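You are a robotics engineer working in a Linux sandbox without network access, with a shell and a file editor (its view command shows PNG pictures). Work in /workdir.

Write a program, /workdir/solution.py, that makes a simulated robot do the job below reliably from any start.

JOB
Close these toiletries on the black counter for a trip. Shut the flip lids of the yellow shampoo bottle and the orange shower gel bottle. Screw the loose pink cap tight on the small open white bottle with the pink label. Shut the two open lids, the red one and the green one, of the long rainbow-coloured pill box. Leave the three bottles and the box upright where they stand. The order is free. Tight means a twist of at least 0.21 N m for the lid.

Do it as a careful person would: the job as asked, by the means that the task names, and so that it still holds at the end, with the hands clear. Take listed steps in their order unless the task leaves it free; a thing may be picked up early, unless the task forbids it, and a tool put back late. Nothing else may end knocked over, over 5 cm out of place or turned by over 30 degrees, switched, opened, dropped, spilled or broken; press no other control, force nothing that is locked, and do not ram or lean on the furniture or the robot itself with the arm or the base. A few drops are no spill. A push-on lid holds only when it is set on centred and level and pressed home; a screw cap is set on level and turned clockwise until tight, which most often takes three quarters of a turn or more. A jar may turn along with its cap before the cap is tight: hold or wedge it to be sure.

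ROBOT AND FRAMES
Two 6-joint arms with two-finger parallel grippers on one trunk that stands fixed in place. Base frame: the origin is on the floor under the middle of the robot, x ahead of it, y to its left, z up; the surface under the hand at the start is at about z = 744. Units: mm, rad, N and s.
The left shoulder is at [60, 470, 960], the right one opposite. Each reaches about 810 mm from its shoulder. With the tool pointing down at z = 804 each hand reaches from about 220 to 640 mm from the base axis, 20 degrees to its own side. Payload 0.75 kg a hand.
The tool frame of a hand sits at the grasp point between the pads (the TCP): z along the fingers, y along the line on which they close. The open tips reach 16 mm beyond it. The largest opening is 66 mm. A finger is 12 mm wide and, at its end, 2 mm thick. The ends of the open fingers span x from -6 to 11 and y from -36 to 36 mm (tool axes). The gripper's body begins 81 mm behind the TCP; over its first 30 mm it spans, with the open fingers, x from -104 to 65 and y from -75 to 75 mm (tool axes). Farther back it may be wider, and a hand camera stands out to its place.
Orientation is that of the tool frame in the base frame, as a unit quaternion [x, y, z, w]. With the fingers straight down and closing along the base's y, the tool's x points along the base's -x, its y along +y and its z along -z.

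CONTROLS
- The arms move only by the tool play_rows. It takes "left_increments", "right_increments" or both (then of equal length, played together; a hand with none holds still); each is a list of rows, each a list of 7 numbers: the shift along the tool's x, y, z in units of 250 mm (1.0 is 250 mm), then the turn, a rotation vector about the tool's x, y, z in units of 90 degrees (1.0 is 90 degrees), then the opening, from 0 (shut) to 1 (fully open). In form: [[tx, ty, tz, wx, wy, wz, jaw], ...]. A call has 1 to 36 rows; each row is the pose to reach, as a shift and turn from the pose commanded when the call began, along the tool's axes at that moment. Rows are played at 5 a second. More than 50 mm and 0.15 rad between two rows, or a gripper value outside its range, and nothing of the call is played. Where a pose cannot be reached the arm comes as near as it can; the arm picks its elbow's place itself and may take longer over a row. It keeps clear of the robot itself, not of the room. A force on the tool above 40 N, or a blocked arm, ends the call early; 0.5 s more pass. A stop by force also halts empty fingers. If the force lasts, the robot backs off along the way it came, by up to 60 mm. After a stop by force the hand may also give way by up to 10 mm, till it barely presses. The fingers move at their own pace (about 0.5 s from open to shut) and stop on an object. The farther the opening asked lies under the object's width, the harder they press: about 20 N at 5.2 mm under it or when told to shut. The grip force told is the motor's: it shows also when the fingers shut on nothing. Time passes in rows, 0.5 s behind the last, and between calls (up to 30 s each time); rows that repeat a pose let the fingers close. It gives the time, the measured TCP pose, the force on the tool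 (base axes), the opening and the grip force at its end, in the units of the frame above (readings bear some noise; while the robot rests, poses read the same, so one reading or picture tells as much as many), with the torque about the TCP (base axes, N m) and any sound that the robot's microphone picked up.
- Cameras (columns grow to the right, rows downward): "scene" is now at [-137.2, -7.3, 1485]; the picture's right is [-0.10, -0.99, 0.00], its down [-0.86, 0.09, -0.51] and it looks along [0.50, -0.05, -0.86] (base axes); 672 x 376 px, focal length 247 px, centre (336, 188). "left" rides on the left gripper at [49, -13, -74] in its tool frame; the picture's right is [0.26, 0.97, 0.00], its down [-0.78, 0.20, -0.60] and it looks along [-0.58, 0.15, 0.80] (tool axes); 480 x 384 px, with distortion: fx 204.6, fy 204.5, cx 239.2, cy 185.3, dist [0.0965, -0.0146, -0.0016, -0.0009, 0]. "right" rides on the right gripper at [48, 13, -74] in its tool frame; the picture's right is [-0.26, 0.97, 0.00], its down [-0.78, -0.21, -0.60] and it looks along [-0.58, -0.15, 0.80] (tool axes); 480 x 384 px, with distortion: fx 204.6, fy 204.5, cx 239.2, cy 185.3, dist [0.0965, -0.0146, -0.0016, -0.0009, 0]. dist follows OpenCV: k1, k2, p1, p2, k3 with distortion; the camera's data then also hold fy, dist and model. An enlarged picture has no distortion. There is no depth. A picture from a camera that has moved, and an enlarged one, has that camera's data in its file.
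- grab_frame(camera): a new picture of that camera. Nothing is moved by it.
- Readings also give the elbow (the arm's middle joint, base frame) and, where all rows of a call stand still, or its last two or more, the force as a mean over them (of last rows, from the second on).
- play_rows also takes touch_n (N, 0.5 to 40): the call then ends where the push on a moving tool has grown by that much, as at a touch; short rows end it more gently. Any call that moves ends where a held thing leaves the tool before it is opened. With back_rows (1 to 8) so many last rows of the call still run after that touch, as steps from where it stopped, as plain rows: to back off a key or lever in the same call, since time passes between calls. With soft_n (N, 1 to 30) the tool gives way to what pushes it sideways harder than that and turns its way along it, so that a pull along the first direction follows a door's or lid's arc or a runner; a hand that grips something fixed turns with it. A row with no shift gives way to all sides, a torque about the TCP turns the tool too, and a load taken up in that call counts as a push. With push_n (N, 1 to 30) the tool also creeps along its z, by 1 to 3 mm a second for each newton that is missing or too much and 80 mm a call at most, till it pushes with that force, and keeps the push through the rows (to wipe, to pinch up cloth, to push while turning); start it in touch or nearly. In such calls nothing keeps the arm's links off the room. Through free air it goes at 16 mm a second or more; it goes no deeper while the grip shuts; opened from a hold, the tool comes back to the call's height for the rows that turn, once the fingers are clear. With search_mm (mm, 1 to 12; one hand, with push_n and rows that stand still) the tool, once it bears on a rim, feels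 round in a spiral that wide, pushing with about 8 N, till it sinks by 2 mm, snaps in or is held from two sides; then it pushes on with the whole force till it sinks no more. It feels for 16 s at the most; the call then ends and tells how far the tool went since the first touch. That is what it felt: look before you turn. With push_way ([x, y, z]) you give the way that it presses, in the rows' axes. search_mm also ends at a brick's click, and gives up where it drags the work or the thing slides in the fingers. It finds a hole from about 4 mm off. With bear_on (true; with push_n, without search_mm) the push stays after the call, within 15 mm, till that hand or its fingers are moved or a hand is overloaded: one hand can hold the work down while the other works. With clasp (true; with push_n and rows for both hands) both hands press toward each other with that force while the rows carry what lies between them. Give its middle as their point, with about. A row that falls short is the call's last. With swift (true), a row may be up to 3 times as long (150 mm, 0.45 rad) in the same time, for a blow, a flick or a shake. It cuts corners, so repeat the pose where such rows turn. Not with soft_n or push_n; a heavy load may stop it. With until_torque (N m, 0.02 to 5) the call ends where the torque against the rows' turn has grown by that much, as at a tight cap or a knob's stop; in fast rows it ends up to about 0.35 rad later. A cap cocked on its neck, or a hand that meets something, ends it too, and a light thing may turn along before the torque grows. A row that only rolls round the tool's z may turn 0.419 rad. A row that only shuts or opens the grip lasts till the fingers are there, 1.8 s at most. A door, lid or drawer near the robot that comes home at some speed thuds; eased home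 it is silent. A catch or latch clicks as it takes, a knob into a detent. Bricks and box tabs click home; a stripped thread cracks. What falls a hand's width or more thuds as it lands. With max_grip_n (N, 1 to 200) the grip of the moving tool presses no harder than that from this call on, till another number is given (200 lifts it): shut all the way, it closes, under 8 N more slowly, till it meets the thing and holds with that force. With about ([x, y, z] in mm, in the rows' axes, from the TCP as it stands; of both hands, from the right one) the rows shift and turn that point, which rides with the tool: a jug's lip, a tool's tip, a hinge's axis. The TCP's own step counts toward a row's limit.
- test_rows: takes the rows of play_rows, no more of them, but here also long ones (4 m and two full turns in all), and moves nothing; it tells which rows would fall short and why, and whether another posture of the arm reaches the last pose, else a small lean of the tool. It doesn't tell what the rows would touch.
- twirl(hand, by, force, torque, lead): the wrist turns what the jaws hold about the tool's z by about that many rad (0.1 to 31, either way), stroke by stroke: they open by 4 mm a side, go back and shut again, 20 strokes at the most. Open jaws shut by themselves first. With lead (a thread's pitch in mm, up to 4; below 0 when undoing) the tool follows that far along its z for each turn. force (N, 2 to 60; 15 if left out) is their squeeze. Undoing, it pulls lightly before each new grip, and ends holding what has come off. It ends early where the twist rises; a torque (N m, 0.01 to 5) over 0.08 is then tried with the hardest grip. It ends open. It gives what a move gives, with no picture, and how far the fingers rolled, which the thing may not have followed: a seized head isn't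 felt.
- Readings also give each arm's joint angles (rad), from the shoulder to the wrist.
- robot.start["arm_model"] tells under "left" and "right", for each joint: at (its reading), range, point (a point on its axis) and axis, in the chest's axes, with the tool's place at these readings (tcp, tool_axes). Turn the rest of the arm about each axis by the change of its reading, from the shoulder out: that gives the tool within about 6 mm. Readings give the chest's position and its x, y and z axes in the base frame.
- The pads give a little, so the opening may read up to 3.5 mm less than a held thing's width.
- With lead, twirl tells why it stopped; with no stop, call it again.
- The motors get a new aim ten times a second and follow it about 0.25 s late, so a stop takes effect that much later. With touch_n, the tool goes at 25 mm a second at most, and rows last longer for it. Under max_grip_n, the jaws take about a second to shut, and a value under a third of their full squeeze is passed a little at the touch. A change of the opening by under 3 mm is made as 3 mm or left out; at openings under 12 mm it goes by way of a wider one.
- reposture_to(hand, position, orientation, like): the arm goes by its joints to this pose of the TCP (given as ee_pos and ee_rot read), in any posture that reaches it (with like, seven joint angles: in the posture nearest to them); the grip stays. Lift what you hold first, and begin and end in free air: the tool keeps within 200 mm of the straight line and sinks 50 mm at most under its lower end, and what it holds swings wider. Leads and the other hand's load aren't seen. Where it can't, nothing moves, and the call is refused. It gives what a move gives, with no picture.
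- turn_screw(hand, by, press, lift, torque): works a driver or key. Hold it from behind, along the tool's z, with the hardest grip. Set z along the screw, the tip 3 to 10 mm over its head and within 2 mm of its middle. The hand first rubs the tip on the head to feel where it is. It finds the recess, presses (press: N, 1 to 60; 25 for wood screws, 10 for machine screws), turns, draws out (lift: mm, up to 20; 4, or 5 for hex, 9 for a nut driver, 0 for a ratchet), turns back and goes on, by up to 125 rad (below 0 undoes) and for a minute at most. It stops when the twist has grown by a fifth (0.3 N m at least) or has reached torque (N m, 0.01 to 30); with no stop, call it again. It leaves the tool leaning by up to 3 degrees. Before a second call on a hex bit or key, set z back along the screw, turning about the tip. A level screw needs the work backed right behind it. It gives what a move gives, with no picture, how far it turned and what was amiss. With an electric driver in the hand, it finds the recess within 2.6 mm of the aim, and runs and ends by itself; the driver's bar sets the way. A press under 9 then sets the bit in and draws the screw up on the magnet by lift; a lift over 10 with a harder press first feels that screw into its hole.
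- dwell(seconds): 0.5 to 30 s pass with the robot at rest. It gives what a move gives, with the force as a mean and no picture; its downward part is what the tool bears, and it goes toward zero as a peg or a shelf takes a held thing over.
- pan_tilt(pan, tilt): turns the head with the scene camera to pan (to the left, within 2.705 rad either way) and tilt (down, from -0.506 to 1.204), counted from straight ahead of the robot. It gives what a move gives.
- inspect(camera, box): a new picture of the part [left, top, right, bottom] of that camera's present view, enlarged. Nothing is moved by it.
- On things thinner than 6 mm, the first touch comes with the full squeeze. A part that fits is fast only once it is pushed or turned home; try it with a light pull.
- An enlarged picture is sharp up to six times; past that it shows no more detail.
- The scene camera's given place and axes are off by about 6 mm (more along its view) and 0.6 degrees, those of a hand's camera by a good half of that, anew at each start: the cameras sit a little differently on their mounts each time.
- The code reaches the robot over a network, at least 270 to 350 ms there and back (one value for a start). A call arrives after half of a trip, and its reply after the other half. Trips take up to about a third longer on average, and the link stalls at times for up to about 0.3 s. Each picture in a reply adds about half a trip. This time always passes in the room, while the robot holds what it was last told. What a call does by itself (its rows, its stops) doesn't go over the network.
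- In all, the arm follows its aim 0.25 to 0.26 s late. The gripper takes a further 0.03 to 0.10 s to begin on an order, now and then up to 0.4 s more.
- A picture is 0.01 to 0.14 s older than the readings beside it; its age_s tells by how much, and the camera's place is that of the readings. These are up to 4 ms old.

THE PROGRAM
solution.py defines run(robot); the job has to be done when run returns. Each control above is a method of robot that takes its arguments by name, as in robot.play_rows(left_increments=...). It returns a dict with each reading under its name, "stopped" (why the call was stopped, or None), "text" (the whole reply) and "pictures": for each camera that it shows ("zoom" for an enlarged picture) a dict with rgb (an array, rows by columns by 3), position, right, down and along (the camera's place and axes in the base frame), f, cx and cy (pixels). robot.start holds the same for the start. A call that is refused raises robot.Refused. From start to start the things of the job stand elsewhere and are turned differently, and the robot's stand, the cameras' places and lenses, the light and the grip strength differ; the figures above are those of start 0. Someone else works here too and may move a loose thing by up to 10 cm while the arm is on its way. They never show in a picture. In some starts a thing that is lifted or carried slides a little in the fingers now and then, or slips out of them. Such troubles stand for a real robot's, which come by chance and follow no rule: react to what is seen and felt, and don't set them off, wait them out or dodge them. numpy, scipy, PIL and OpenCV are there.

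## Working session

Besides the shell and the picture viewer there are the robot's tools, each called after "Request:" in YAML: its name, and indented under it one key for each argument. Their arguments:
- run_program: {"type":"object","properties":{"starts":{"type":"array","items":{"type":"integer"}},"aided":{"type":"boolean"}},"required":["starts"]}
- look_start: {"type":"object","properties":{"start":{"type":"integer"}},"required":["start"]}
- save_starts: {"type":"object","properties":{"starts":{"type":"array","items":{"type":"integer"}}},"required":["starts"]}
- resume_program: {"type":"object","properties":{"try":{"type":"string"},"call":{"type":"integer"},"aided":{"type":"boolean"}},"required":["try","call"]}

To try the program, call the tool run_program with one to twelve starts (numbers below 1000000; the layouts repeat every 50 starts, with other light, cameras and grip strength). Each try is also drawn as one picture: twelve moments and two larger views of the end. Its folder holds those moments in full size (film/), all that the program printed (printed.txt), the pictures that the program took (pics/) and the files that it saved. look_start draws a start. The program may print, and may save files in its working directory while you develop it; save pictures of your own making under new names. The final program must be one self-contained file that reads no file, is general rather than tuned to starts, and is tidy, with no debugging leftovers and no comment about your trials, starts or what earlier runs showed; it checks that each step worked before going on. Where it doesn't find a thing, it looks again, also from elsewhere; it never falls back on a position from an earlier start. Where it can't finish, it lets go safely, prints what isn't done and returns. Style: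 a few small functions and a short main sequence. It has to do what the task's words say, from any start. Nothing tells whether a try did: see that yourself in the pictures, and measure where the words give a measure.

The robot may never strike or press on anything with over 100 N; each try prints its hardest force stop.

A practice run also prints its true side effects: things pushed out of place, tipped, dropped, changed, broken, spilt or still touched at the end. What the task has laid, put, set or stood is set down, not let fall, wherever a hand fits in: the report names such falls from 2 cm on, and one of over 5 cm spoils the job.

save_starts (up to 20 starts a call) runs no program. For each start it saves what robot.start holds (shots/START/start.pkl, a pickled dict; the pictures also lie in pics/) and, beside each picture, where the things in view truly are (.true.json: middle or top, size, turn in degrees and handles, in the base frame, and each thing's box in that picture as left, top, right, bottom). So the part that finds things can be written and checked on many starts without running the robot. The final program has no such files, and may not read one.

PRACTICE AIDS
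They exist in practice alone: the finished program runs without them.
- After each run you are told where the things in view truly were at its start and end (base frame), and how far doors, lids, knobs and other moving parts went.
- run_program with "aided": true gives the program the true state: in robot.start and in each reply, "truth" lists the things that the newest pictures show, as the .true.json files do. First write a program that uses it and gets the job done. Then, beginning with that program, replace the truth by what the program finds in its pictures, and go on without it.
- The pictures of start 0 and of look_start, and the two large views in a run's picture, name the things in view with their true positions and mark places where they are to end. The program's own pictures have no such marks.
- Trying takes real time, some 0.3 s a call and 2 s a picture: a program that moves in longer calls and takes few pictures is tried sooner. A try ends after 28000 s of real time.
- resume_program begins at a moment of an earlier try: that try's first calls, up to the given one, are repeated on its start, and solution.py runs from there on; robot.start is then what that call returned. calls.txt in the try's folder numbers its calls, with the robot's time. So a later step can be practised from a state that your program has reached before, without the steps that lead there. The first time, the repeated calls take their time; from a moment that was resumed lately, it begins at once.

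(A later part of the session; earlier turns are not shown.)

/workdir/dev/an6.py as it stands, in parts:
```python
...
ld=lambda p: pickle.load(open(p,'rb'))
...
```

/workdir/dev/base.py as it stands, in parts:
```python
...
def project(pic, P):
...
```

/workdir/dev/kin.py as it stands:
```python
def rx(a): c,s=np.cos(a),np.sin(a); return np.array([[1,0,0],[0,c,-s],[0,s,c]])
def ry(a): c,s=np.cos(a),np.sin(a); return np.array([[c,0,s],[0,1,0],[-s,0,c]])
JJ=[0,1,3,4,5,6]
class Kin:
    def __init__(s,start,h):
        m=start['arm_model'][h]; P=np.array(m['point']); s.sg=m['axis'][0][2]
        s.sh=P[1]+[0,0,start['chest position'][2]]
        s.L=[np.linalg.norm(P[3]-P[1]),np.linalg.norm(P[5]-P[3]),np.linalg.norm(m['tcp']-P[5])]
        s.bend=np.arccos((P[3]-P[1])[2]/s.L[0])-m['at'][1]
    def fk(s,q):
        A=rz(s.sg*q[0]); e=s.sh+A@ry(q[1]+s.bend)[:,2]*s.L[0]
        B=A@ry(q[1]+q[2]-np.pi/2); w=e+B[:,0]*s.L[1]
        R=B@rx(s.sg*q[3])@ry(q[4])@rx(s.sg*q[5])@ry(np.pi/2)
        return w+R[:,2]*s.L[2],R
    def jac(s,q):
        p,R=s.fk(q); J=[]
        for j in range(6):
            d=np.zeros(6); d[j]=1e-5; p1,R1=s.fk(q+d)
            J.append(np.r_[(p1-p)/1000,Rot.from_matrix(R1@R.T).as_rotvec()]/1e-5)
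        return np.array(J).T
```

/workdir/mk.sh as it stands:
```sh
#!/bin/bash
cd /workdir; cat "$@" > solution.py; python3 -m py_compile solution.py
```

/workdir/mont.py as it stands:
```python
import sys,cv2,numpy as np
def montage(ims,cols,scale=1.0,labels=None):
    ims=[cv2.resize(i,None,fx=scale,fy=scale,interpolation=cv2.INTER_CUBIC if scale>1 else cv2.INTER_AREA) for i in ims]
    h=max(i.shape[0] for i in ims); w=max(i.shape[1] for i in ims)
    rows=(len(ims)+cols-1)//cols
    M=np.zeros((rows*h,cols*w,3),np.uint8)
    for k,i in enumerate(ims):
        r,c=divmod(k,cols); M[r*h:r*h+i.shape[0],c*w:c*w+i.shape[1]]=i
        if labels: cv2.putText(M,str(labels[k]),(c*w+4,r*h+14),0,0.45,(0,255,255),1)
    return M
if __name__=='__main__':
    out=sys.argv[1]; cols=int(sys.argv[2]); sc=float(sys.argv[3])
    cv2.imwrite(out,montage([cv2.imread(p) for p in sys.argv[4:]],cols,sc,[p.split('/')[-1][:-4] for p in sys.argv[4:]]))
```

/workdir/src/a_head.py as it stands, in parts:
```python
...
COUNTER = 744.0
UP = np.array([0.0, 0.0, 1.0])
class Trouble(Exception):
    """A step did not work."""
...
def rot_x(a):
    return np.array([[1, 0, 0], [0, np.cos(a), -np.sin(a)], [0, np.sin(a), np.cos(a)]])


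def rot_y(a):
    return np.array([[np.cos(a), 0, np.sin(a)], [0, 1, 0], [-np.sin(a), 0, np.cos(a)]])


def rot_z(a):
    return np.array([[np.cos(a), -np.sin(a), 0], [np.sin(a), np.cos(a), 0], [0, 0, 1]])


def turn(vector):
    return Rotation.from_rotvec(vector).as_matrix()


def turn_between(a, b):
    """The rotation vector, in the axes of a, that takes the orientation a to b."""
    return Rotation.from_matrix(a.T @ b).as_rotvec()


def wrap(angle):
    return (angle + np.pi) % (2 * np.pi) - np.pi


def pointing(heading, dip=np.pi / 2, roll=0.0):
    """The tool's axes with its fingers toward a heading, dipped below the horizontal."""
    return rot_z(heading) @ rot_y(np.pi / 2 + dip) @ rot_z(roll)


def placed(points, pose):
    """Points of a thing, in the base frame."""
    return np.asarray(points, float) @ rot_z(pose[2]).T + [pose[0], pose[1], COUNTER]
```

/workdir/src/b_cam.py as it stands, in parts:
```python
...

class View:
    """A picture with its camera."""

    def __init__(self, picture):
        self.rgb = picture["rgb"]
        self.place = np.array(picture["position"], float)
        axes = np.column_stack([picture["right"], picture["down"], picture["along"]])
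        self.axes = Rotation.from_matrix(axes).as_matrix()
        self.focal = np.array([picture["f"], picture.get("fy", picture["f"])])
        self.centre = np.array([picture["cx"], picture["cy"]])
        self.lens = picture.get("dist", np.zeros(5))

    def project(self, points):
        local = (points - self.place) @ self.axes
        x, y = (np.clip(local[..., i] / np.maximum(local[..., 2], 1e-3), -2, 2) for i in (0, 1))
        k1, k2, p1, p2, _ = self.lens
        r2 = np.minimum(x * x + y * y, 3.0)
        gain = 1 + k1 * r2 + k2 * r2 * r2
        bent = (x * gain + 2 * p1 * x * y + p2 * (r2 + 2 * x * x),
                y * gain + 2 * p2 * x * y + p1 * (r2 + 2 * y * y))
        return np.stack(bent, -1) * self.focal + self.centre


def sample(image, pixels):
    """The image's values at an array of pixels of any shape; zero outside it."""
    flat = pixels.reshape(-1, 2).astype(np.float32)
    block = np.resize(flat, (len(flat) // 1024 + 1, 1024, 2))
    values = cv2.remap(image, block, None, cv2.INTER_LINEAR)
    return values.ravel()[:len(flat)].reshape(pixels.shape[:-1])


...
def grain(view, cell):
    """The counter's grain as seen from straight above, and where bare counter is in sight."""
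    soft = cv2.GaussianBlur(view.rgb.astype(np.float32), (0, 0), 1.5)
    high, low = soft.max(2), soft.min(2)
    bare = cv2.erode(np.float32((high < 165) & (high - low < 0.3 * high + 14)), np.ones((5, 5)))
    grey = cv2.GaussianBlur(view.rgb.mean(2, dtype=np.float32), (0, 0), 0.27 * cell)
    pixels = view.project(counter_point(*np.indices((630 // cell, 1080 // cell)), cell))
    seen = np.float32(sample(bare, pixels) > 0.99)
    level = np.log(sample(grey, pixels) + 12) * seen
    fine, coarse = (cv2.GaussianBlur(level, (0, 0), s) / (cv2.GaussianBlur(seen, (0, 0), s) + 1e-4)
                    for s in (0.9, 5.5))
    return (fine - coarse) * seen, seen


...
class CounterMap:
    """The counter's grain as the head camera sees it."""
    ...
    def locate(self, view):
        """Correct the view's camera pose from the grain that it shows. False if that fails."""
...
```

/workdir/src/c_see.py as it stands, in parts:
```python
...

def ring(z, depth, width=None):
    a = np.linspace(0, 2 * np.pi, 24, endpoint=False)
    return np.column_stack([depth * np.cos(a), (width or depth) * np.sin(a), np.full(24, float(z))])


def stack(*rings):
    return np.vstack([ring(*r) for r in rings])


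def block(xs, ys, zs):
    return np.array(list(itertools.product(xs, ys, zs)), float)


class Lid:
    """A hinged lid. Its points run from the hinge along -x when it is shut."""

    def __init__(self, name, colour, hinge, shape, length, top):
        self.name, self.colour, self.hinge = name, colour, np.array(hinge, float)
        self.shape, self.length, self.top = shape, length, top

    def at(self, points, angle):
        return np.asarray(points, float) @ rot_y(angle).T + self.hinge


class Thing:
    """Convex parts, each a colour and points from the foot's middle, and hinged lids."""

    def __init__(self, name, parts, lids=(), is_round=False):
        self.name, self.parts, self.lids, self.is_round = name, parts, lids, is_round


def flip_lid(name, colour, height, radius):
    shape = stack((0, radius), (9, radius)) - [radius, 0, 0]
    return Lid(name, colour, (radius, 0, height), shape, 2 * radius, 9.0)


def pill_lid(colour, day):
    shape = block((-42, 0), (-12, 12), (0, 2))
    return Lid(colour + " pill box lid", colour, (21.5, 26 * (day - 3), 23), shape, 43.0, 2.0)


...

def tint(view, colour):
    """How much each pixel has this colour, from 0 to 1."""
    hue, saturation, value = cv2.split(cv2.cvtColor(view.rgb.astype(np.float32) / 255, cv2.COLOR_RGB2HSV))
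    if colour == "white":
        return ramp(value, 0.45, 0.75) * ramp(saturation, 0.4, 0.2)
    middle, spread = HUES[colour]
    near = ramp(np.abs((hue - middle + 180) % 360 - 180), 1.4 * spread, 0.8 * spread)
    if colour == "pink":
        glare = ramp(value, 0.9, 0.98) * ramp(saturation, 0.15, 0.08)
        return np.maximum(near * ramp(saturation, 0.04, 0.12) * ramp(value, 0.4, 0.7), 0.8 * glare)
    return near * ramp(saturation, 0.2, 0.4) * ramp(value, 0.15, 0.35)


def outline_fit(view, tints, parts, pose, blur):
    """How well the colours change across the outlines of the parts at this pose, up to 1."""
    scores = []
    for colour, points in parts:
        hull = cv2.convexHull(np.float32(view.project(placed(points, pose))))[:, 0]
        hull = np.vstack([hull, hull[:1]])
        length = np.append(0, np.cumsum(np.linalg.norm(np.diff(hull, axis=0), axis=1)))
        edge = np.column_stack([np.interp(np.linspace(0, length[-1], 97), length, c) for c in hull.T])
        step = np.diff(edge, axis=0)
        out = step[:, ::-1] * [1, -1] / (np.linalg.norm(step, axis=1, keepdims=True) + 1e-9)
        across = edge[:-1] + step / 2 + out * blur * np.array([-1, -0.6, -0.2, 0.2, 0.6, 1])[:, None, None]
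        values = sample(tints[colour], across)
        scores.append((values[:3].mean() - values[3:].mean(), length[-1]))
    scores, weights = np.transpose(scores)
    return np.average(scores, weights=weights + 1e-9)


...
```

View /workdir/tmp/m.png

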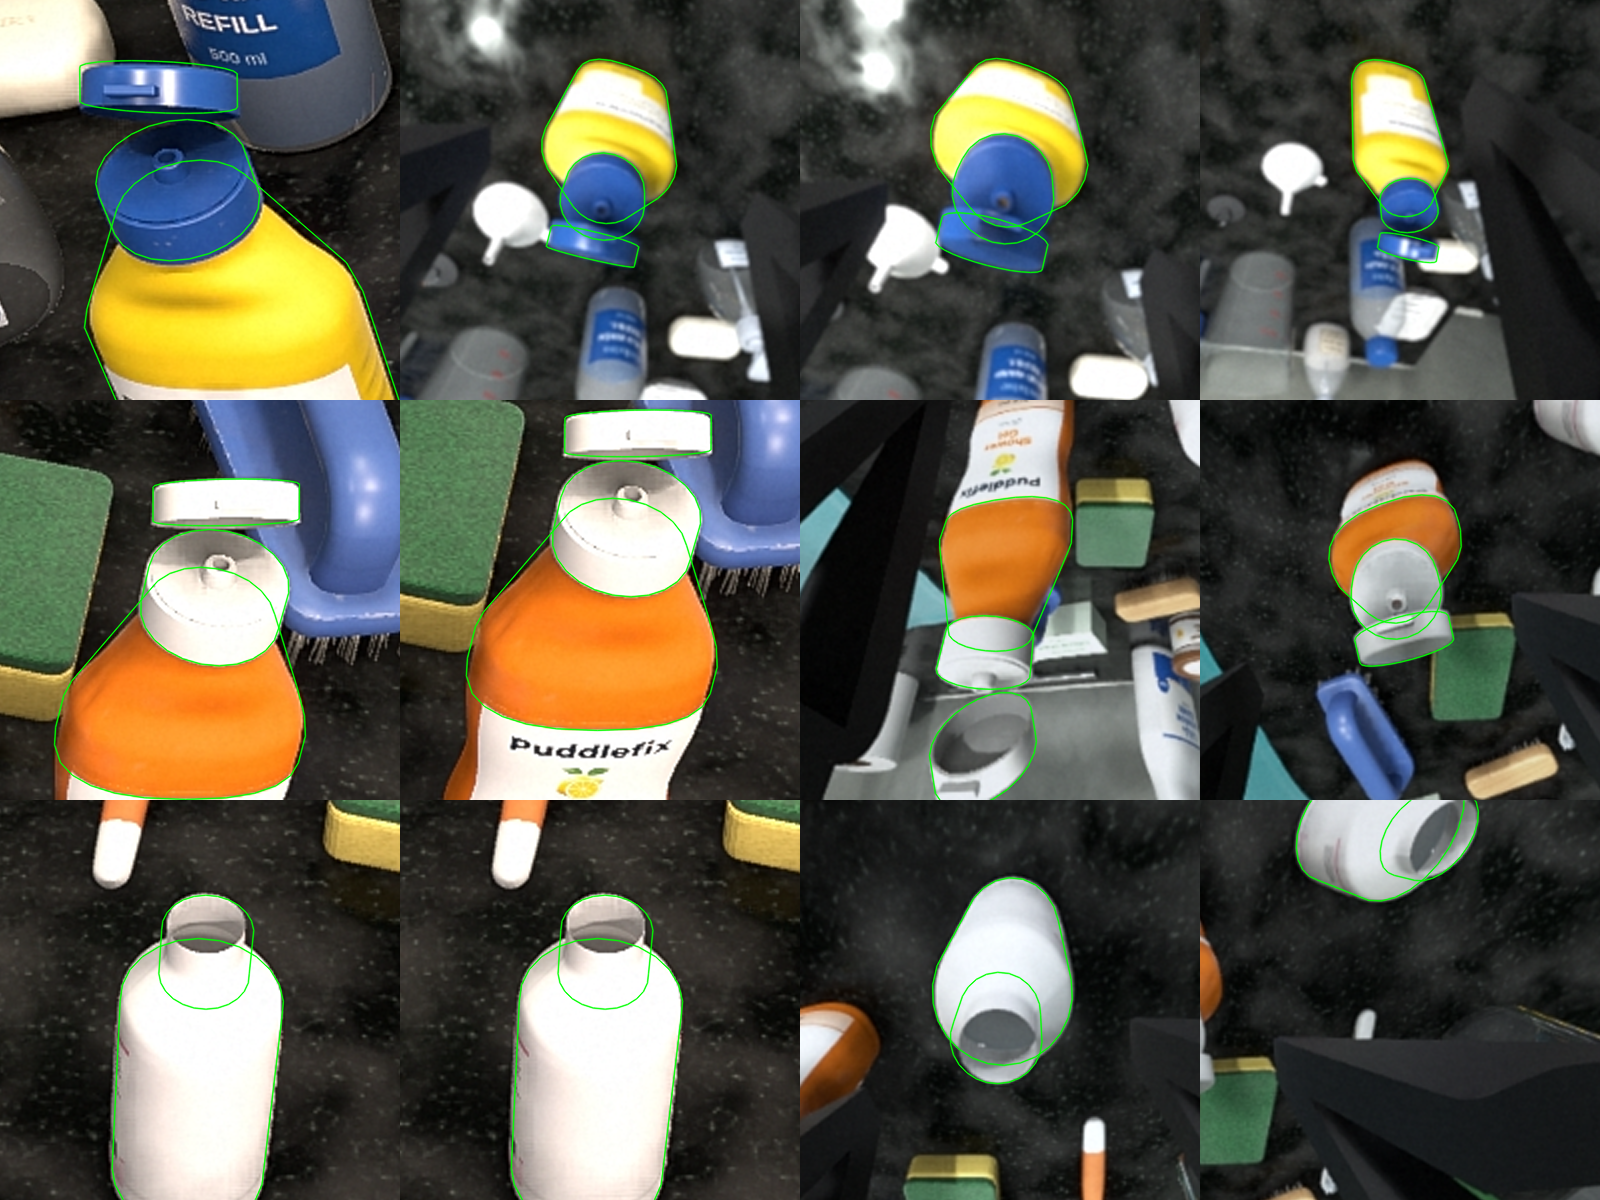

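```bash
cd /workdir; python3 - <<'E'
import re
s=open('src/c_see.py').read()
a=s.index('def ring('); b=s.index('HUES =')
s=s[:a]+'''def ring(z, depth, width=None):
    """A circle, or a slightly squared oval, at the height z."""
    a = np.linspace(0, 2 * np.pi, 24, endpoint=False)
    x, y = (np.sign(c) * np.abs(c) ** (0.8 if width else 1) for c in (np.cos(a), np.sin(a)))
    return np.column_stack([depth * x, (width or depth) * y, np.full(24, float(z))])


def stack(*rings):
    return np.vstack([ring(*r) for r in rings])


def block(xs, ys, zs):
    return np.array(list(itertools.product(xs, ys, zs)), float)


class Lid:
    """A hinged lid. Its shape runs from the hinge along -x when it is shut."""

    def __init__(self, name, colour, hinge, shape):
        self.name, self.colour, self.hinge, self.shape = name, colour, np.array(hinge, float), shape
        self.length, self.top = -shape[:, 0].min(), shape[:, 2].max()

    def at(self, points, angle):
        return np.asarray(points, float) @ rot_y(angle).T + self.hinge

    def part(self, angle):
        return self.colour, self.at(self.shape, angle)


class Thing:
    """Convex parts, each a colour and points from the foot's middle, and hinged lids."""

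    def __init__(self, name, parts, lids=()):
        self.name, self.parts, self.lids = name, parts, lids


def flip_lid(name, colour, height, radius):
    return Lid(name, colour, (radius, 0, height), stack((0, radius), (9, radius)) - [radius, 0, 0])


def pill_lid(colour, day):
    return Lid(colour + " pill box lid", colour, (21.5, 26 * (3 - day), 23), block((-42, 0), (-12, 12), (0, 2)))


CAP = Thing("pink cap", [("pink", stack((0, 14), (16, 14), (18, 12.7)))])
BOTTLE = Thing("white bottle", [("white", stack((0, 21.7), (5, 23.8), (90, 23.8), (98, 19), (108, 12))),
                                ("white", stack((110, 11.3), (123.5, 11.3)))])
SHAMPOO = Thing("shampoo bottle", [("yellow", stack((4, 23, 39), (140, 22, 39), (179, 19))),
                                   ("blue", stack((180, 20), (194.5, 20)))],
                [flip_lid("shampoo lid", "blue", 196, 20.2)])
GEL = Thing("shower gel bottle", [("orange", stack((104, 20.5, 35), (118, 23, 34.5), (130, 20, 30), (160, 18))),
                                  ("white", stack((160, 19), (174.5, 19)))],
            [flip_lid("shower gel lid", "white", 176, 19.2)])
RAINBOW = [pill_lid(colour, day) for day, colour in
           enumerate(("red", "orange", "yellow", "green", "cyan", "violet", "magenta"))]
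PILL_BOX = Thing("pill box", [RAINBOW[day].part(0) for day in (1, 2, 4, 5, 6)], [RAINBOW[0], RAINBOW[3]])

'''+s[b:]
a=s.index('def outline_fit(')
s=s[:a]+'''def outline_fit(view, tints, part, pose, blur):
    """How sharply the part's colour ends along its outline (within blur mm) at this pose, up to 1."""
    points = placed(part[1], pose)
    blur = max(1.5, blur * view.focal[0] / np.linalg.norm(points[-1] - view.place))
    hull = cv2.convexHull(np.float32(view.project(points)))[:, 0]
    hull = np.vstack([hull, hull[:1]])
    length = np.append(0, np.cumsum(np.linalg.norm(np.diff(hull, axis=0), axis=1)))
    edge = np.column_stack([np.interp(np.linspace(0, length[-1], 97), length, c) for c in hull.T])
    step = np.diff(edge, axis=0)
    out = step[:, ::-1] * [1, -1] / (np.linalg.norm(step, axis=1, keepdims=True) + 1e-9)
    across = edge[:-1] + step / 2 + out * blur * np.linspace(-1, 1, 6)[:, None, None]
    values = sample(tints[part[0]], across)
    return values[:3].mean() - values[3:].mean()


def climb(score, start, steps):
    """The nearest peak of score, searched along the given steps, and its height."""
    steps = np.array(steps, float)
    options = dict(initial_simplex=np.eye(len(steps) + 1, len(steps)), xatol=0.03, fatol=1)
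    best = minimize(lambda x: -score(start + x @ steps), np.zeros(len(steps)), method="Nelder-Mead", options=options)
    return start + best.x @ steps, -best.fun


def candidates(view, tints, thing, near):
    """Poses on a grid at which the insides of the thing's parts have the right colours."""
    low, high = ((180, -420), (680, 460)) if near is None else (near[:2] - 125, near[:2] + 125)
    spots = block(np.arange(low[0], high[0], 5), np.arange(low[1], high[1], 5), [COUNTER])[:, None]
    yaws = np.arange(-np.pi, np.pi, np.pi / 24) if thing.lids else [0.0]
    poses = []
    for yaw in yaws:
        probes = [(c, (0.4 * p.mean(0) + 0.6 * p[::len(p) // 8 | 1]) @ rot_z(yaw).T) for c, p in thing.parts]
        score = np.mean([sample(tints[c], view.project(spots + p)).mean(1) for c, p in probes], axis=0)
        best = np.argsort(-score)[:480 // len(yaws)]
        poses += [(x, y, yaw) for x, y, _ in spots[best[score[best] > 0.3], 0]]
    return np.array(poses)


def find(view, thing, near=None):
    """The thing's pose, the angles of its lids, and how well that fits the picture."""
    colours = {colour for colour, _ in thing.parts} | {lid.colour for lid in thing.lids}
    tints = {colour: cv2.GaussianBlur(tint(view, colour), (0, 0), 0.7) for colour in colours}

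    def fit(state, blur):
        parts = thing.parts + [lid.part(np.clip(a, 0, 2.4)) for lid, a in zip(thing.lids, state[3:])]
        return np.mean([outline_fit(view, tints, part, state, blur) for part in parts])

    def with_lids(pose, angles):
        return np.append(pose, [max(angles, key=lambda a: outline_fit(view, tints, lid.part(a), pose, 4))
                                for lid in thing.lids])

    states = [with_lids(pose, (0.0, 1.0)) for pose in candidates(view, tints, thing, near)]
    steps = np.diag([3.0, 3.0] + [0.1] * (1 + len(thing.lids)))[:None if thing.lids else 2]
    results = [(np.zeros(3), 0.0)]
    for state in sorted(states, key=lambda s: fit(s, 6))[-5:]:
        for blur in (5, 1.5):
            state, score = climb(lambda s: fit(s, blur), with_lids(state[:3], np.arange(0, 2.4, 0.1)), steps)
        results.append((state, score))
    state, score = max(results, key=lambda result: result[1])
    return state[:3], np.clip(state[3:], 0, 2.4), score


'''
open('src/c_see.py','w').write(s)
E
cat > dev/an8.py <<'E'
exec(open('dev/an6.py').read().split("if __name__")[0])
V=ld('tmp/views0.pkl')
for th,ref,tags in [(SHAMPOO,[442.7,280,0],['z_sh','s0','l4','l5','l00','l03','l06','l07','l09','l01']),(GEL,[420,-178,0],['z_gel','s0','r1','r2','r00','r01','r02','r05','r07']),(BOTTLE,[398.6,-55.5,0],['z_bot','s0','r3','r2','r01','r05','r04']),(CAP,[331.8,81.6,0],['z_cap','s0','l1','l2','l3','l01']),(PILL_BOX,[287.8,-105.2,3.29],['z_pill','s0','r1','r00','r01'])]:
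    for t in tags:
        t0=time.time(); p,a,sc=find(V[t],th,None if t=='s0' else np.array(ref)+[20,10,0]); print(th.name,t,p[:2]-ref[:2],'yaw %.1f'%np.degrees(wrap(p[2]-ref[2])),np.degrees(a),'%.2f %.1fs'%(sc,time.time()-t0))
E
python3 dev/an8.py
python3 - <<'E'
import sys,pickle,glob; sys.path.insert(0,'/workdir/dev')
exec(open('/workdir/dev/base.py').read()); exec(open('/workdir/dev/kin.py').read())
np.set_printoptions(suppress=True,precision=3)
st=pickle.load(open('/workdir/runs/004_start0/start.pkl','rb')); K=Kin(st,'left')
A=[];B=[]
for p in sorted(glob.glob('/workdir/runs/004_start0/rec_l[0-9][0-9].pkl')):
    r=pickle.load(open(p,'rb')); q=np.array(r['left_joint angles'])[JJ]; pf,Rf=K.fk(q)
    A.append(np.r_[pf-r['left_ee_pos'],(r['pic']['position']-pf)@Rf]); B.append(np.degrees(q))
print(np.mean(A,0),np.std(A,0)); print(np.array(B)[:5])
E
```

```text
shampoo bottle z_sh [-1.1  -0.63] yaw -1.7 [50.71] 0.48 0.8s
shampoo bottle s0 [2.36 1.64] yaw -156.8 [109.11] 0.44 1.6s
shampoo bottle l4 [ 0.78 -0.01] yaw 1.2 [46.] 0.35 0.8s
shampoo bottle l5 [0.31 0.32] yaw 176.3 [32.94] 0.29 0.8s
shampoo bottle l00 [ 0.34 -0.44] yaw -155.4 [105.07] 0.33 0.7s
shampoo bottle l03 [-0.65  0.01] yaw 3.2 [51.01] 0.42 0.7s
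shampoo bottle l06 [0.75 0.06] yaw 0.7 [45.31] 0.35 0.7s
shampoo bottle l07 [-0.28 -0.05] yaw -4.4 [51.34] 0.34 0.7s
shampoo bottle l09 [-0.83  0.48] yaw -2.9 [49.87] 0.35 0.7s
shampoo bottle l01 [-2.43  0.03] yaw -120.7 [51.86] 0.17 0.8s
shower gel bottle z_gel [-0.19  0.13] yaw 0.7 [49.87] 0.51 0.8s
shower gel bottle s0 [1.2  0.88] yaw -1.7 [50.41] 0.46 1.6s
shower gel bottle r1 [ 0.66 -0.08] yaw -3.7 [46.07] 0.31 0.8s
shower gel bottle r2 [-0.27  0.24] yaw 179.4 [43.82] 0.37 0.8s
shower gel bottle r00 [-0.29  0.43] yaw 0.0 [50.69] 0.47 0.7s
shower gel bottle r01 [-0.01  0.39] yaw 0.6 [50.1] 0.30 0.8s
shower gel bottle r02 [-0.29  0.03] yaw -0.8 [50.9] 0.37 0.8s
shower gel bottle r05 [-0.41  0.49] yaw 179.3 [65.39] 0.26 0.7s
shower gel bottle r07 [ 141.41 -103.78] yaw -148.6 [122.82] 0.16 0.8s
white bottle z_bot [ 0.55 -0.01] yaw 0.0 [] 0.45 0.2s
white bottle s0 [2.25 1.03] yaw 0.0 [] 0.39 0.3s
white bottle r3 [0.36 0.15] yaw 0.0 [] 0.32 0.1s
white bottle r2 [  5.74 -19.  ] yaw 0.0 [] 0.13 0.1s
white bottle r01 [0.1 0.3] yaw 0.0 [] 0.33 0.2s
white bottle r05 [ -7.05 -84.32] yaw 0.0 [] 0.14 0.2s
white bottle r04 [0.22 0.12] yaw 0.0 [] 0.27 0.2s
pink cap z_cap [0.17 0.04] yaw 0.0 [] 0.71 0.1s
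pink cap s0 [1.72 1.21] yaw 0.0 [] 0.62 0.1s
pink cap l1 [0.05 0.08] yaw 0.0 [] 0.57 0.1s
pink cap l2 [0.08 0.06] yaw 0.0 [] 0.68 0.1s
pink cap l3 [0.13 0.1 ] yaw 0.0 [] 0.70 0.1s
pink cap l01 [0.12 0.07] yaw 0.0 [] 0.56 0.1s
pill box z_pill [1.08 0.13] yaw 0.2 [79.19 79.14] 0.55 1.7s
pill box s0 [3.82 1.3 ] yaw -0.9 [74.04 81.06] 0.43 4.2s
pill box r1 [0.79 0.08] yaw 0.1 [78.09 78.33] 0.44 1.6s
pill box r00 [3.04 0.57] yaw -1.8 [91.77 81.16] 0.26 1.4s
pill box r01 [ 0.67 -0.01] yaw -0.1 [77.25 78.45] 0.37 1.7s
[ -0.035   0.094  -0.062  48.323 -13.329 -73.222] [0.236 0.201 0.304 0.256 0.353 0.864]
[[ 48.587   0.573  89.21   -0.516  90.184  48.3  ]
 [ 55.29   23.892  68.297   0.     87.892  55.405]
 [ 55.405  23.892  68.297   0.115  87.777   9.11 ]
 [ 55.29   23.892  68.583   0.115  87.892 101.012]
 [ 55.176  23.778  68.812   0.172  88.006  55.29 ]]
```

```bash
cd /workdir; python3 - <<'E'
s=open('src/c_see.py').read()
a=s.index('def outline_fit(')
s=s[:a]+'''def outline(view, points):
    """Pixels along a convex part's outline, and the outward normals, as long as their spacing."""
    hull = cv2.convexHull(np.float32(view.project(points)))[:, 0]
    hull = np.vstack([hull, hull[:1]])
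    length = np.append(0, np.cumsum(np.linalg.norm(np.diff(hull, axis=0), axis=1)))
    edge = np.column_stack([np.interp(np.linspace(0, length[-1], 65), length, c) for c in hull.T])
    return (edge[1:] + edge[:-1]) / 2, np.diff(edge, axis=0)[:, ::-1] * [1, -1] + 1e-9


def outline_fit(view, thing, state, blur):
    """How well the picture's colours end, within blur mm, on the outline of the thing in this state."""
    parts = thing.parts + [lid.part(np.clip(a, 0, 2.4)) for lid, a in zip(thing.lids, state[3:])]
    parts = [(colour, placed(points, state)) for colour, points in parts]
    blur = max(1.5, blur * view.focal[0] / np.linalg.norm(parts[-1][1][-1] - view.place))
    outlines = [outline(view, points) for _, points in parts]
    found = whole = 0.0
    for i, (edge, normal) in enumerate(outlines):
        spacing = np.linalg.norm(normal, axis=1)
        shown = np.ones(len(edge), bool)
        for j, (other, outward) in enumerate(outlines):
            if j != i and parts[j][0] == parts[i][0]:
                shown &= (edge @ outward.T > (other * outward).sum(1)).any(1)
        across = edge + normal / spacing[:, None] * blur * np.linspace(-1, 1, 6)[:, None, None]
        values = sample(view.tint(parts[i][0]), across)
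        found += (values[:3].mean(0) - values[3:].mean(0)) @ (spacing * shown)
        whole += spacing.sum() * (i < len(thing.parts))
    return found / whole


def refine(view, thing, state):
    """The state nearby that fits the picture best, and its fit."""
    steps = np.diag([3.0, 3.0] + [0.1] * (len(state) - 2))[:None if thing.lids else 2]
    options = dict(initial_simplex=np.eye(len(steps) + 1, len(steps)), xatol=0.03, fatol=1)
    for blur in (5, 1.5):
        best = minimize(lambda x: -outline_fit(view, thing, state + x @ steps, blur), np.zeros(len(steps)),
                        method="Nelder-Mead", options=options)
        state = state + best.x @ steps
    return state, -best.fun


def with_lids(view, thing, pose):
    """The pose followed by the angle that fits each lid best."""
    state = np.append(pose[:3], np.zeros(len(thing.lids)))
    for lid in np.eye(len(state))[3:]:
        state = max((state + lid * a for a in np.arange(0, 2.4, 0.15)), key=lambda s: outline_fit(view, thing, s, 4))
    return state


def find(view, thing):
    """The state of the thing that fits the picture best, and its fit."""
    spots = block(np.arange(150, 700, 5), np.arange(-450, 480, 5), [COUNTER])
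    spots = spots[sample(np.ones(view.rgb.shape[:2], np.float32), view.project(spots + 50 * UP)) > 0, None]
    yaws = np.arange(-np.pi, np.pi, np.pi / 24) if thing.lids else [0.0]
    poses = []
    for yaw in yaws:
        probes = [(c, (0.4 * p.mean(0) + 0.6 * p[::len(p) // 8 | 1]) @ rot_z(yaw).T) for c, p in thing.parts]
        inside = sum(sample(view.tint(c), view.project(spots + p)).mean(1) for c, p in probes)
        poses += [np.array([x, y, yaw]) for x, y, _ in spots[np.argsort(-inside)[:480 // len(yaws)], 0]]
    poses = sorted(poses, key=lambda pose: outline_fit(view, thing, pose, 6))[-4:]
    poses += [poses[-1] + [0, 0, yaw] for yaw in yaws[::3] if yaw]
    states = sorted((with_lids(view, thing, pose) for pose in poses), key=lambda s: outline_fit(view, thing, s, 4))
    return max((refine(view, thing, state) for state in states[-4:]), key=lambda result: result[1])


'''
# move tint into View
a=s.index('HUES ='); b=s.index('def outline(')
col=s[a:b]; s=s[:a]+'\n'+s[b:]
open('src/c_see.py','w').write(s)
col=col.replace('def tint(view, colour)','def colour_share(rgb, colour)').replace('view.rgb','rgb')
c=open('src/b_cam.py').read()
c=c.replace('class View:',col+'class View:')
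c=c.replace('''        self.centre = np.array([picture["cx"], picture["cy"]])
        self.lens = picture.get("dist", np.zeros(5))
''','''        self.centre = np.array([picture["cx"], picture["cy"]]) - 0.5 * ("dist" not in picture)
        self.lens = picture.get("dist", np.zeros(5))
        self.tints = {}

    def tint(self, colour):
        if colour not in self.tints:
            self.tints[colour] = cv2.GaussianBlur(colour_share(self.rgb, colour), (0, 0), 0.7)
        return self.tints[colour]
''')
open('src/b_cam.py','w').write(c)
E
cat > src/d_arm.py <<'E'
# ---------------------------------------------------------------- the arms

JOINTS = [0, 1, 3, 4, 5, 6]
LAG = np.array([2, 18, 7, 4, 3, 2.5]) / 1000      # how far friction keeps a moving joint behind its command
OPENING = 66.0
TIP = 16.0                                        # from the TCP to the fingertips
# spreads of the unknowns of an arm: joint offsets, the map's shift, tilt and scale, the camera's mount
SPREAD = np.array([0.05] * 6 + [8] * 3 + [0.015] * 3 + [0.01] + [4] * 3 + [0.007] * 3)
MIDDLE = np.array([400.0, 0.0, COUNTER])


class Arm:
    """One arm. Poses are true ones, in the frame of the counter's map, unless they are called read."""

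    def __init__(self, rig, side):
        self.rig, self.side = rig, side
        model = rig.state["arm_model"][side]
        points = np.array(model["point"] + [model["tcp"]])[[1, 3, 5, 7]]
        self.shoulder = points[0] + rig.state["chest position"]
        self.links = np.linalg.norm(np.diff(points, axis=0), axis=1)
        self.bend = np.arccos((points[1, 2] - points[0, 2]) / self.links[0]) - model["at"][1]
        self.sense = model["axis"][0][2]
        self.range = np.array(model["range"])[JOINTS]
        self.errors, self.sightings = np.zeros(len(SPREAD)), []
        self.lag, self.opening = np.zeros(6), OPENING
        view, (place, axes) = View(rig.state["pictures"][side]), self.read_pose(self.joints)
        self.mount = (view.place - place) @ axes, axes.T @ view.axes

    def reading(self, name):
        return np.array(self.rig.state[f"{self.side}_{name}"])

    @property
    def joints(self):
        return self.reading("joint angles")[JOINTS]

    def forearm(self, q):
        return rot_z(self.sense * q[0]) @ rot_y(q[1] + q[2] - np.pi / 2)

    def read_pose(self, q):
        upper, fore = rot_z(self.sense * q[0]) @ rot_y(q[1] + self.bend), self.forearm(q)
        axes = fore @ rot_x(self.sense * q[3]) @ rot_y(q[4]) @ rot_x(self.sense * q[5]) @ rot_y(np.pi / 2)
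        return self.shoulder + self.links @ [upper[:, 2], fore[:, 0], axes[:, 2]], axes

    def pose(self, q=None):
        e = self.errors
        place, axes = self.read_pose((self.joints if q is None else q) + e[:6])
        return MIDDLE + e[6:9] + (1 + e[12]) * turn(e[9:12]) @ (place - MIDDLE), turn(e[9:12]) @ axes

    def camera(self, q=None):
        place, axes = self.pose(q)
        return place + axes @ (self.mount[0] + self.errors[13:16]), axes @ turn(self.errors[16:]) @ self.mount[1]

    def solve(self, place, axes, like):
        """The joint readings for a pose, in the posture nearest to like; None if it is out of reach."""
        e, (a, b, c) = self.errors, self.links
        back = turn(e[9:12]).T
        axes = back @ axes
        wrist = MIDDLE + back @ (place - MIDDLE - e[6:9]) / (1 + e[12]) - c * axes[:, 2] - self.shoulder
        cosine = (wrist @ wrist - a * a - b * b) / (2 * a * b)
        if abs(cosine) > 0.9:
            return None
        elbow = np.arccos(cosine)
        lift = np.arctan2(np.hypot(*wrist[:2]), wrist[2]) - np.arctan2(b * np.sin(elbow), a + b * cosine)
        q = [self.sense * np.arctan2(wrist[1], wrist[0]), lift - self.bend, elbow + self.bend]
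        m = self.forearm(q).T @ axes @ rot_y(-np.pi / 2)
        options = [wrap(np.append(q, [self.sense * np.arctan2(s * m[1, 0], -s * m[2, 0]), s * np.arccos(m[0, 0]),
                                      self.sense * np.arctan2(s * m[0, 1], s * m[0, 2])]) - e[:6]) for s in (1, -1)]
        options = [q for q in options if (q > self.range[:, 0] + 0.06).all() and (q < self.range[:, 1] - 0.06).all()]
        return min(options, key=lambda q: np.abs(q - like).sum(), default=None)

    def look(self):
        """A picture from the hand. If it can be placed on the map, the calibration learns from it."""
        view = self.rig.view(self.side)
        view.place, view.axes = self.camera()
        if self.rig.map.locate(view):
            self.sightings.append((self.joints, view.place, view.axes))

            def misfit(x):
                self.errors = x * SPREAD
                cameras = [(self.camera(q), place, axes) for q, place, axes in self.sightings]
                return np.append([np.append(p - place, 200 * turn_between(r, axes))
                                  for (p, r), place, axes in cameras], 0.5 * x)

            misfit(least_squares(misfit, self.errors / SPREAD, loss="soft_l1").x)
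        view.place, view.axes = self.camera()
        return view

    def line(self, q, place, axes, step=25.0):
        """Joint readings along the straight way from q to a pose; None if the arm can't follow it."""
        start, facing = self.pose(q)
        twist = turn_between(facing, axes)
        count = int(max(np.linalg.norm(place - start) / step, np.linalg.norm(twist) / 0.1)) + 1
        path = [q]
        for share in np.arange(1, count + 1) / count:
            path.append(self.solve(start + share * (place - start), facing @ turn(share * twist), path[-1]))
            if path[-1] is None or np.abs(path[-1] - path[-2]).max() > 0.5:
                return None
        return path[1:]

    def follow(self, path, **options):
        """Play a path of joint readings, each joint commanded ahead by its friction's lag."""
        for first in range(0, len(path), 36):
            last, lag, rows = self.joints, self.lag, []
            start, facing = self.read_pose(last + lag)
            for q in path[first:first + 36]:
                lag = np.where(np.abs(q - last) > 0.0015, np.sign(q - last) * LAG, lag)
                last = np.where(np.abs(q - last) > 0.0015, q, last)
                place, axes = self.read_pose(q + lag)
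                rows.append([*(place - start) @ facing / 250, *turn_between(facing, axes) / (np.pi / 2),
                             self.opening / OPENING])
            reply = self.rig.call("play_rows", **{self.side + "_increments": np.array(rows).tolist()}, **options)
            self.lag = np.clip(q + lag - self.joints, -1.2 * LAG, 1.2 * LAG)
            if reply["stopped"]:
                break
        return reply

    def move(self, place, axes=None, step=25.0, **options):
        path = self.line(self.joints, place, self.pose()[1] if axes is None else axes, step)
        if path is None:
            raise Trouble(f"the {self.side} hand can't reach {np.round(place)}")
        return self.follow(path, **options)

    def settle(self, place, axes, within=1.0):
        """Go to a pose and correct until the tool is there."""
        for _ in range(8):
            self.move(place, axes)
            reached, facing = self.pose()
            if np.linalg.norm(reached - place) < within and np.linalg.norm(turn_between(facing, axes)) < 0.01 * within:
                break

    def swing(self, q):
        """Go to joint readings through free air."""
        place, axes = self.read_pose(q)
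        self.rig.call("reposture_to", hand=self.side, position=place.tolist(),
                      orientation=Rotation.from_matrix(axes).as_quat().tolist(), like=np.insert(q, 2, 0).tolist())
        self.lag = q - self.joints

    def grip(self, opening, **options):
        self.opening = opening
        self.rig.call("play_rows", **{self.side + "_increments": [[0] * 6 + [opening / OPENING]] * 2}, **options)
        return float(self.reading("width"))


E
cat > src/e_rig.py <<'E'
class Rig:
    """The robot with its latest readings."""

    def __init__(self, robot):
        self.robot, self.state, self.map = robot, dict(robot.start), None
        self.left, self.right = self.arms = Arm(self, "left"), Arm(self, "right")

    def call(self, control, **arguments):
        reply = getattr(self.robot, control)(**arguments)
        self.state.update(reply)
        return reply

    def view(self, camera):
        return View(self.call("grab_frame", camera=camera)["pictures"][camera])

    def close_view(self, points):
        """An enlarged picture from the head that holds these points."""
        pixels = self.head.project(points)
        size = self.head.rgb.shape[1::-1]
        half = np.array(size) * np.clip(np.max(np.ptp(pixels, axis=0) / size), 1 / 6, 1) / 2
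        middle = np.clip((pixels.min(0) + pixels.max(0)) / 2, half, size - half)
        box = np.round(np.append(middle - half, middle + half)).astype(int).tolist()
        return View(self.call("inspect", camera="scene", box=box)["pictures"]["zoom"])

    def calibrate(self):
        for arm in self.arms:
            arm.swing(PARK)
        self.call("pan_tilt", pan=0.0, tilt=0.9)
        self.head = self.view("scene")
        self.map = CounterMap([self.close_view(block((x, x + 280), (y, y + 450), [COUNTER]))
                               for x in (200, 480) for y in (-450, 0)])
        for arm in self.arms:
            for heading, dip, roll, x, y in ((0.0, 1.57, 0.0, 330, 300), (0.9, 1.57, 1.5, 400, 200), (0.9, 1.57, -1.5, 380, 200),
                                             (0.3, 0.8, 2.4, 450, 200), (1.7, 0.9, -2.4, 380, 60), (0.9, 1.57, 0.0, 330, 130)):
                place = np.array([x, -arm.sense * y, 1060])
                arm.swing(arm.solve(place, pointing(arm.sense * heading, dip, roll * arm.sense), PARK))
                arm.look()
            arm.swing(PARK)


PARK = np.array([-0.15, -0.3, 1.75, 0, 1.7, 0])
E
cat > dev/dbg.py <<'E'
import pickle, time
np.set_printoptions(suppress=True,linewidth=200,precision=1)
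_call=Rig.call
def _dbg_call(self, control, **kw):
    r=_call(self,control,**kw); self.n=getattr(self,'n',0)+1
    if control in ('grab_frame','inspect'):
        return r
    side=kw.get('hand') or ('left' if 'left_increments' in kw else 'right' if 'right_increments' in kw else None)
    extra=[l for l in r['text'].split('\n') if not l.startswith(('clock','left_','right_','chest','head pan','left joints allow','right joints allow'))]
    if side and hasattr(self,'arms'):
        a=getattr(self,side); p,R=a.pose()
        n=len(kw.get(side+'_increments',[]))
        print('#%d %.1f %s%s %s'%(self.n,r['clock'],control[:5],n or '',side[0]),p,'tilt %.1f'%np.degrees(np.arccos(-R[2,2])),'F',np.array(r[side+'_force']),'M',r[side+'_moment'],'w',r[side+'_width'],r[side+'_grip_force'],{k:v for k,v in kw.items() if k not in ('hand','position','orientation','like') and 'incr' not in k} or '',' | '.join(extra))
    return r
Rig.call=_dbg_call
_look=Arm.look
def _dbg_look(self):
    n=len(self.sightings); before=self.camera(); v=_look(self)
    if len(self.sightings)>n:
        q,p,R=self.sightings[-1]; print('   look',self.side,'predicted err',before[0]-p,np.degrees(turn_between(R,before[1])),'after',v.place-p,'mount',self.errors[13:16])
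    else: print('   look',self.side,'not located')
    return v
Arm.look=_dbg_look
def save(v,tag,thing=None,state=None):
    pickle.dump(dict(rgb=v.rgb,place=v.place,axes=v.axes,focal=v.focal,centre=v.centre,lens=v.lens),open('view_%s.pkl'%tag,'wb'))
    im=np.ascontiguousarray(v.rgb[:,:,::-1])
    if thing is not None:
        for c,p in thing.parts+[l.part(a) for l,a in zip(thing.lids,state[3:])]:
            cv2.polylines(im,[np.int32(cv2.convexHull(np.float32(v.project(placed(p,state))))*16)],True,(0,255,0),1,cv2.LINE_AA,4)
    cv2.imwrite('v_%s.png'%tag,im)
E
cat > dev/e4.py <<'E'
def survey(rig,thing):
    wide=rig.close_view(block((200,600),(-400,420),(COUNTER,COUNTER+200)))
    s,f=find(wide,thing); print(thing.name,s,f)
    v=rig.close_view(placed(block((-40,40),(-95,95),(0,thing.parts[-1][1][:,2].max()+45)),s))
    s,f=find(v,thing); print(thing.name,s[:2],np.degrees(s[2:]),round(f,2)); save(v,thing.name.replace(' ','_')+'%d'%rig.n,thing,s)
    return s
def run(robot):
    rig=Rig(robot); rig.calibrate()
    for arm in rig.arms:
        print(np.degrees(arm.errors[:6]),arm.errors[6:9],np.degrees(arm.errors[9:12]),arm.errors[12]*100,arm.errors[13:16])
    S={t:survey(rig,t) for t in (SHAMPOO,GEL,PILL_BOX,BOTTLE,CAP)}
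    for thing,arm,k in ((SHAMPOO,rig.left,0),(GEL,rig.right,0),(PILL_BOX,rig.right,0),(PILL_BOX,rig.right,1)):
        s=S[thing]; lid=thing.lids[k]; ang=s[3+k]; R=pointing(0.0 if thing is not PILL_BOX else np.pi/2+0.15)
        u=0.8*lid.length
        tcp=lambda a,gap: placed(lid.at([-u,0,lid.top+gap],a),s)+TIP*UP
        p=tcp(ang,14)
        top=np.array([p[0],p[1],1040.])
        arm.swing(arm.solve(top,R,PARK)); arm.grip(0)
        arm.settle(p+[0,0,15],R,2); v=arm.look(); s2,f=refine(v,thing,s); print('refined',s2[:2]-s[:2],np.degrees(s2[2:]),f); save(v,'h%d'%rig.n,thing,s2)
        arm.settle(p,R,2)
        for a in np.linspace(ang,0.1,6):
            arm.move(tcp(a,5*np.sin(a)),R,step=5); print('      want',tcp(a,5*np.sin(a)),[t['now'] for t in rig.state.get('truth',[]) if 'now' in t and t['now']>0.5])
            save(rig.close_view(np.array([p-[0,0,30]])),'c%03d'%rig.n)
        for i in range(9):
            r=rig.call('play_rows',**{arm.side+'_increments':[[0,0,2/250,0,0,0,0],[0,0,4/250,0,0,0,0]]})
            if 'click' in r['text'] or r['stopped']: break
        save(rig.close_view(np.array([p-[0,0,30]])),'c%03d'%rig.n)
        arm.lag=LAG*[0,1,1,0,0,0]
        arm.move(arm.pose()[0]+[0,0,60],R); arm.move(top,R)
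        arm.swing(PARK); survey(rig,thing)
E
./mk.sh src/a_head.py src/b_cam.py src/c_see.py src/d_arm.py src/e_rig.py dev/dbg.py dev/e4.py
cat > dev/t1.py <<'E'
exec(open('solution.py').read())
st=pickle.load(open('shots/0/start.pkl','rb'))
class R: start=st
rig=Rig(R)
for arm in rig.arms:
    print(arm.pose(PARK)[0], arm.solve(*arm.pose(),PARK)-arm.joints, arm.mount[0])
    for heading, dip, roll, x, y in ((0.0, 1.57, 0.0, 330, 300), (0.9, 1.57, 1.5, 400, 200), (0.9, 1.57, -1.5, 380, 200),
                                             (0.3, 0.8, 2.4, 450, 200), (1.7, 0.9, -2.4, 380, 60), (0.9, 1.57, 0.0, 330, 130)):
        q=arm.solve(np.array([x,-arm.sense*y,1060]),pointing(arm.sense*heading,dip,roll*arm.sense),PARK); print(q, None if q is None else (arm.camera(q)[0],arm.camera(q)[1][:,2]))
import glob
ld=lambda p: pickle.load(open(p,'rb'))
for tag,th in [('z_sh',SHAMPOO),('z_gel',GEL),('z_bot',BOTTLE),('z_pill',PILL_BOX),('z_cap',CAP)]:
  for tg in (tag,'s0'):
    t=time.time(); s,f=find(View(ld('runs/003_start0/rec_%s.pkl'%tg)['pic']),th); print(tg,th.name,s[:2],np.degrees(s[2:]),round(f,2),round(time.time()-t,1))
E
python3 dev/t1.py
```

```text
[ 321.6  509.6 1100.6] [-0. -0.  0.  0. -0.  0.] [ 48.6 -13.6 -73.1]
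[ 0.6 -0.1  1.7 -0.   1.6  0.6] (array([ 281.3,  286.4, 1133.1]), array([ 0.6,  0.2, -0.8]))
[0.7 0.3 1.2 0.  1.7 1.3] (array([ 367.5,  161.4, 1133.1]), array([ 0.4,  0.5, -0.8]))
[ 0.7  0.2  1.3  0.   1.6 -1.7] (array([ 406.6,  242.9, 1133.1]), array([-0.3, -0.5, -0.8]))
[ 0.7 -0.   1.8  2.7 -0.7 -0.1] (array([ 425.4,  183.7, 1143.8]), array([ 0.3,  0.2, -0.9]))
[0.7 0.3 1.3 0.6 1.2 2.8] (array([ 425.6,   78.8, 1133.9]), array([-0.5, -0.2, -0.8]))
[ 0.9  0.3  1.2 -0.   1.7  0. ] (array([ 289.1,  159.7, 1133.1]), array([ 0.5, -0.4, -0.8]))
[ 321.6 -509.4 1100.7] [ 0.  0. -0.  0.  0.  0.] [ 48.7  13.1 -74.1]
[ 0.6 -0.1  1.7 -0.   1.6  0.6] (array([ 281.2, -286.9, 1134. ]), array([ 0.6, -0.2, -0.8]))
[0.7 0.3 1.2 0.  1.7 1.3] (array([ 367.2, -161.7, 1134.1]), array([ 0.4, -0.5, -0.8]))
[ 0.7  0.2  1.3  0.   1.6 -1.7] (array([ 407. , -242.6, 1134.1]), array([-0.3,  0.5, -0.8]))
[ 0.7 -0.   1.8  2.7 -0.7 -0.1] (array([ 424.5, -183.6, 1144.3]), array([ 0.3, -0.2, -0.9]))
[0.7 0.3 1.3 0.6 1.2 2.8] (array([ 425.4,  -79.2, 1134.9]), array([-0.5,  0.2, -0.8]))
[ 0.9  0.3  1.2  0.   1.7 -0. ] (array([ 289.4, -160.1, 1134. ]), array([ 0.5,  0.4, -0.8]))
z_sh shampoo bottle [441.8 279.3] [-2.6 50.1] 0.58 0.8
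s0 shampoo bottle [441.8 278.9] [-358.1   52.6] 0.51 1.7
z_gel shower gel bottle [ 419.5 -178.2] [ 0.6 49.8] 0.65 0.8
s0 shower gel bottle [ 419.  -178.5] [-1.2 50.7] 0.57 1.8
z_bot white bottle [398.6 -55.9] [0.] 0.49 0.3
s0 white bottle [398.6 -56. ] [0.] 0.46 0.3
z_pill pill box [ 288.6 -105.3] [-171.3   79.1   78.9] 0.73 2.2
s0 pill box [ 289.5 -105.6] [-172.7   71.3   79.8] 0.59 4.9
z_cap pink cap [331.7  81.3] [0.] 0.71 0.1
s0 pink cap [331.7  81. ] [0.] 0.62 0.1
```

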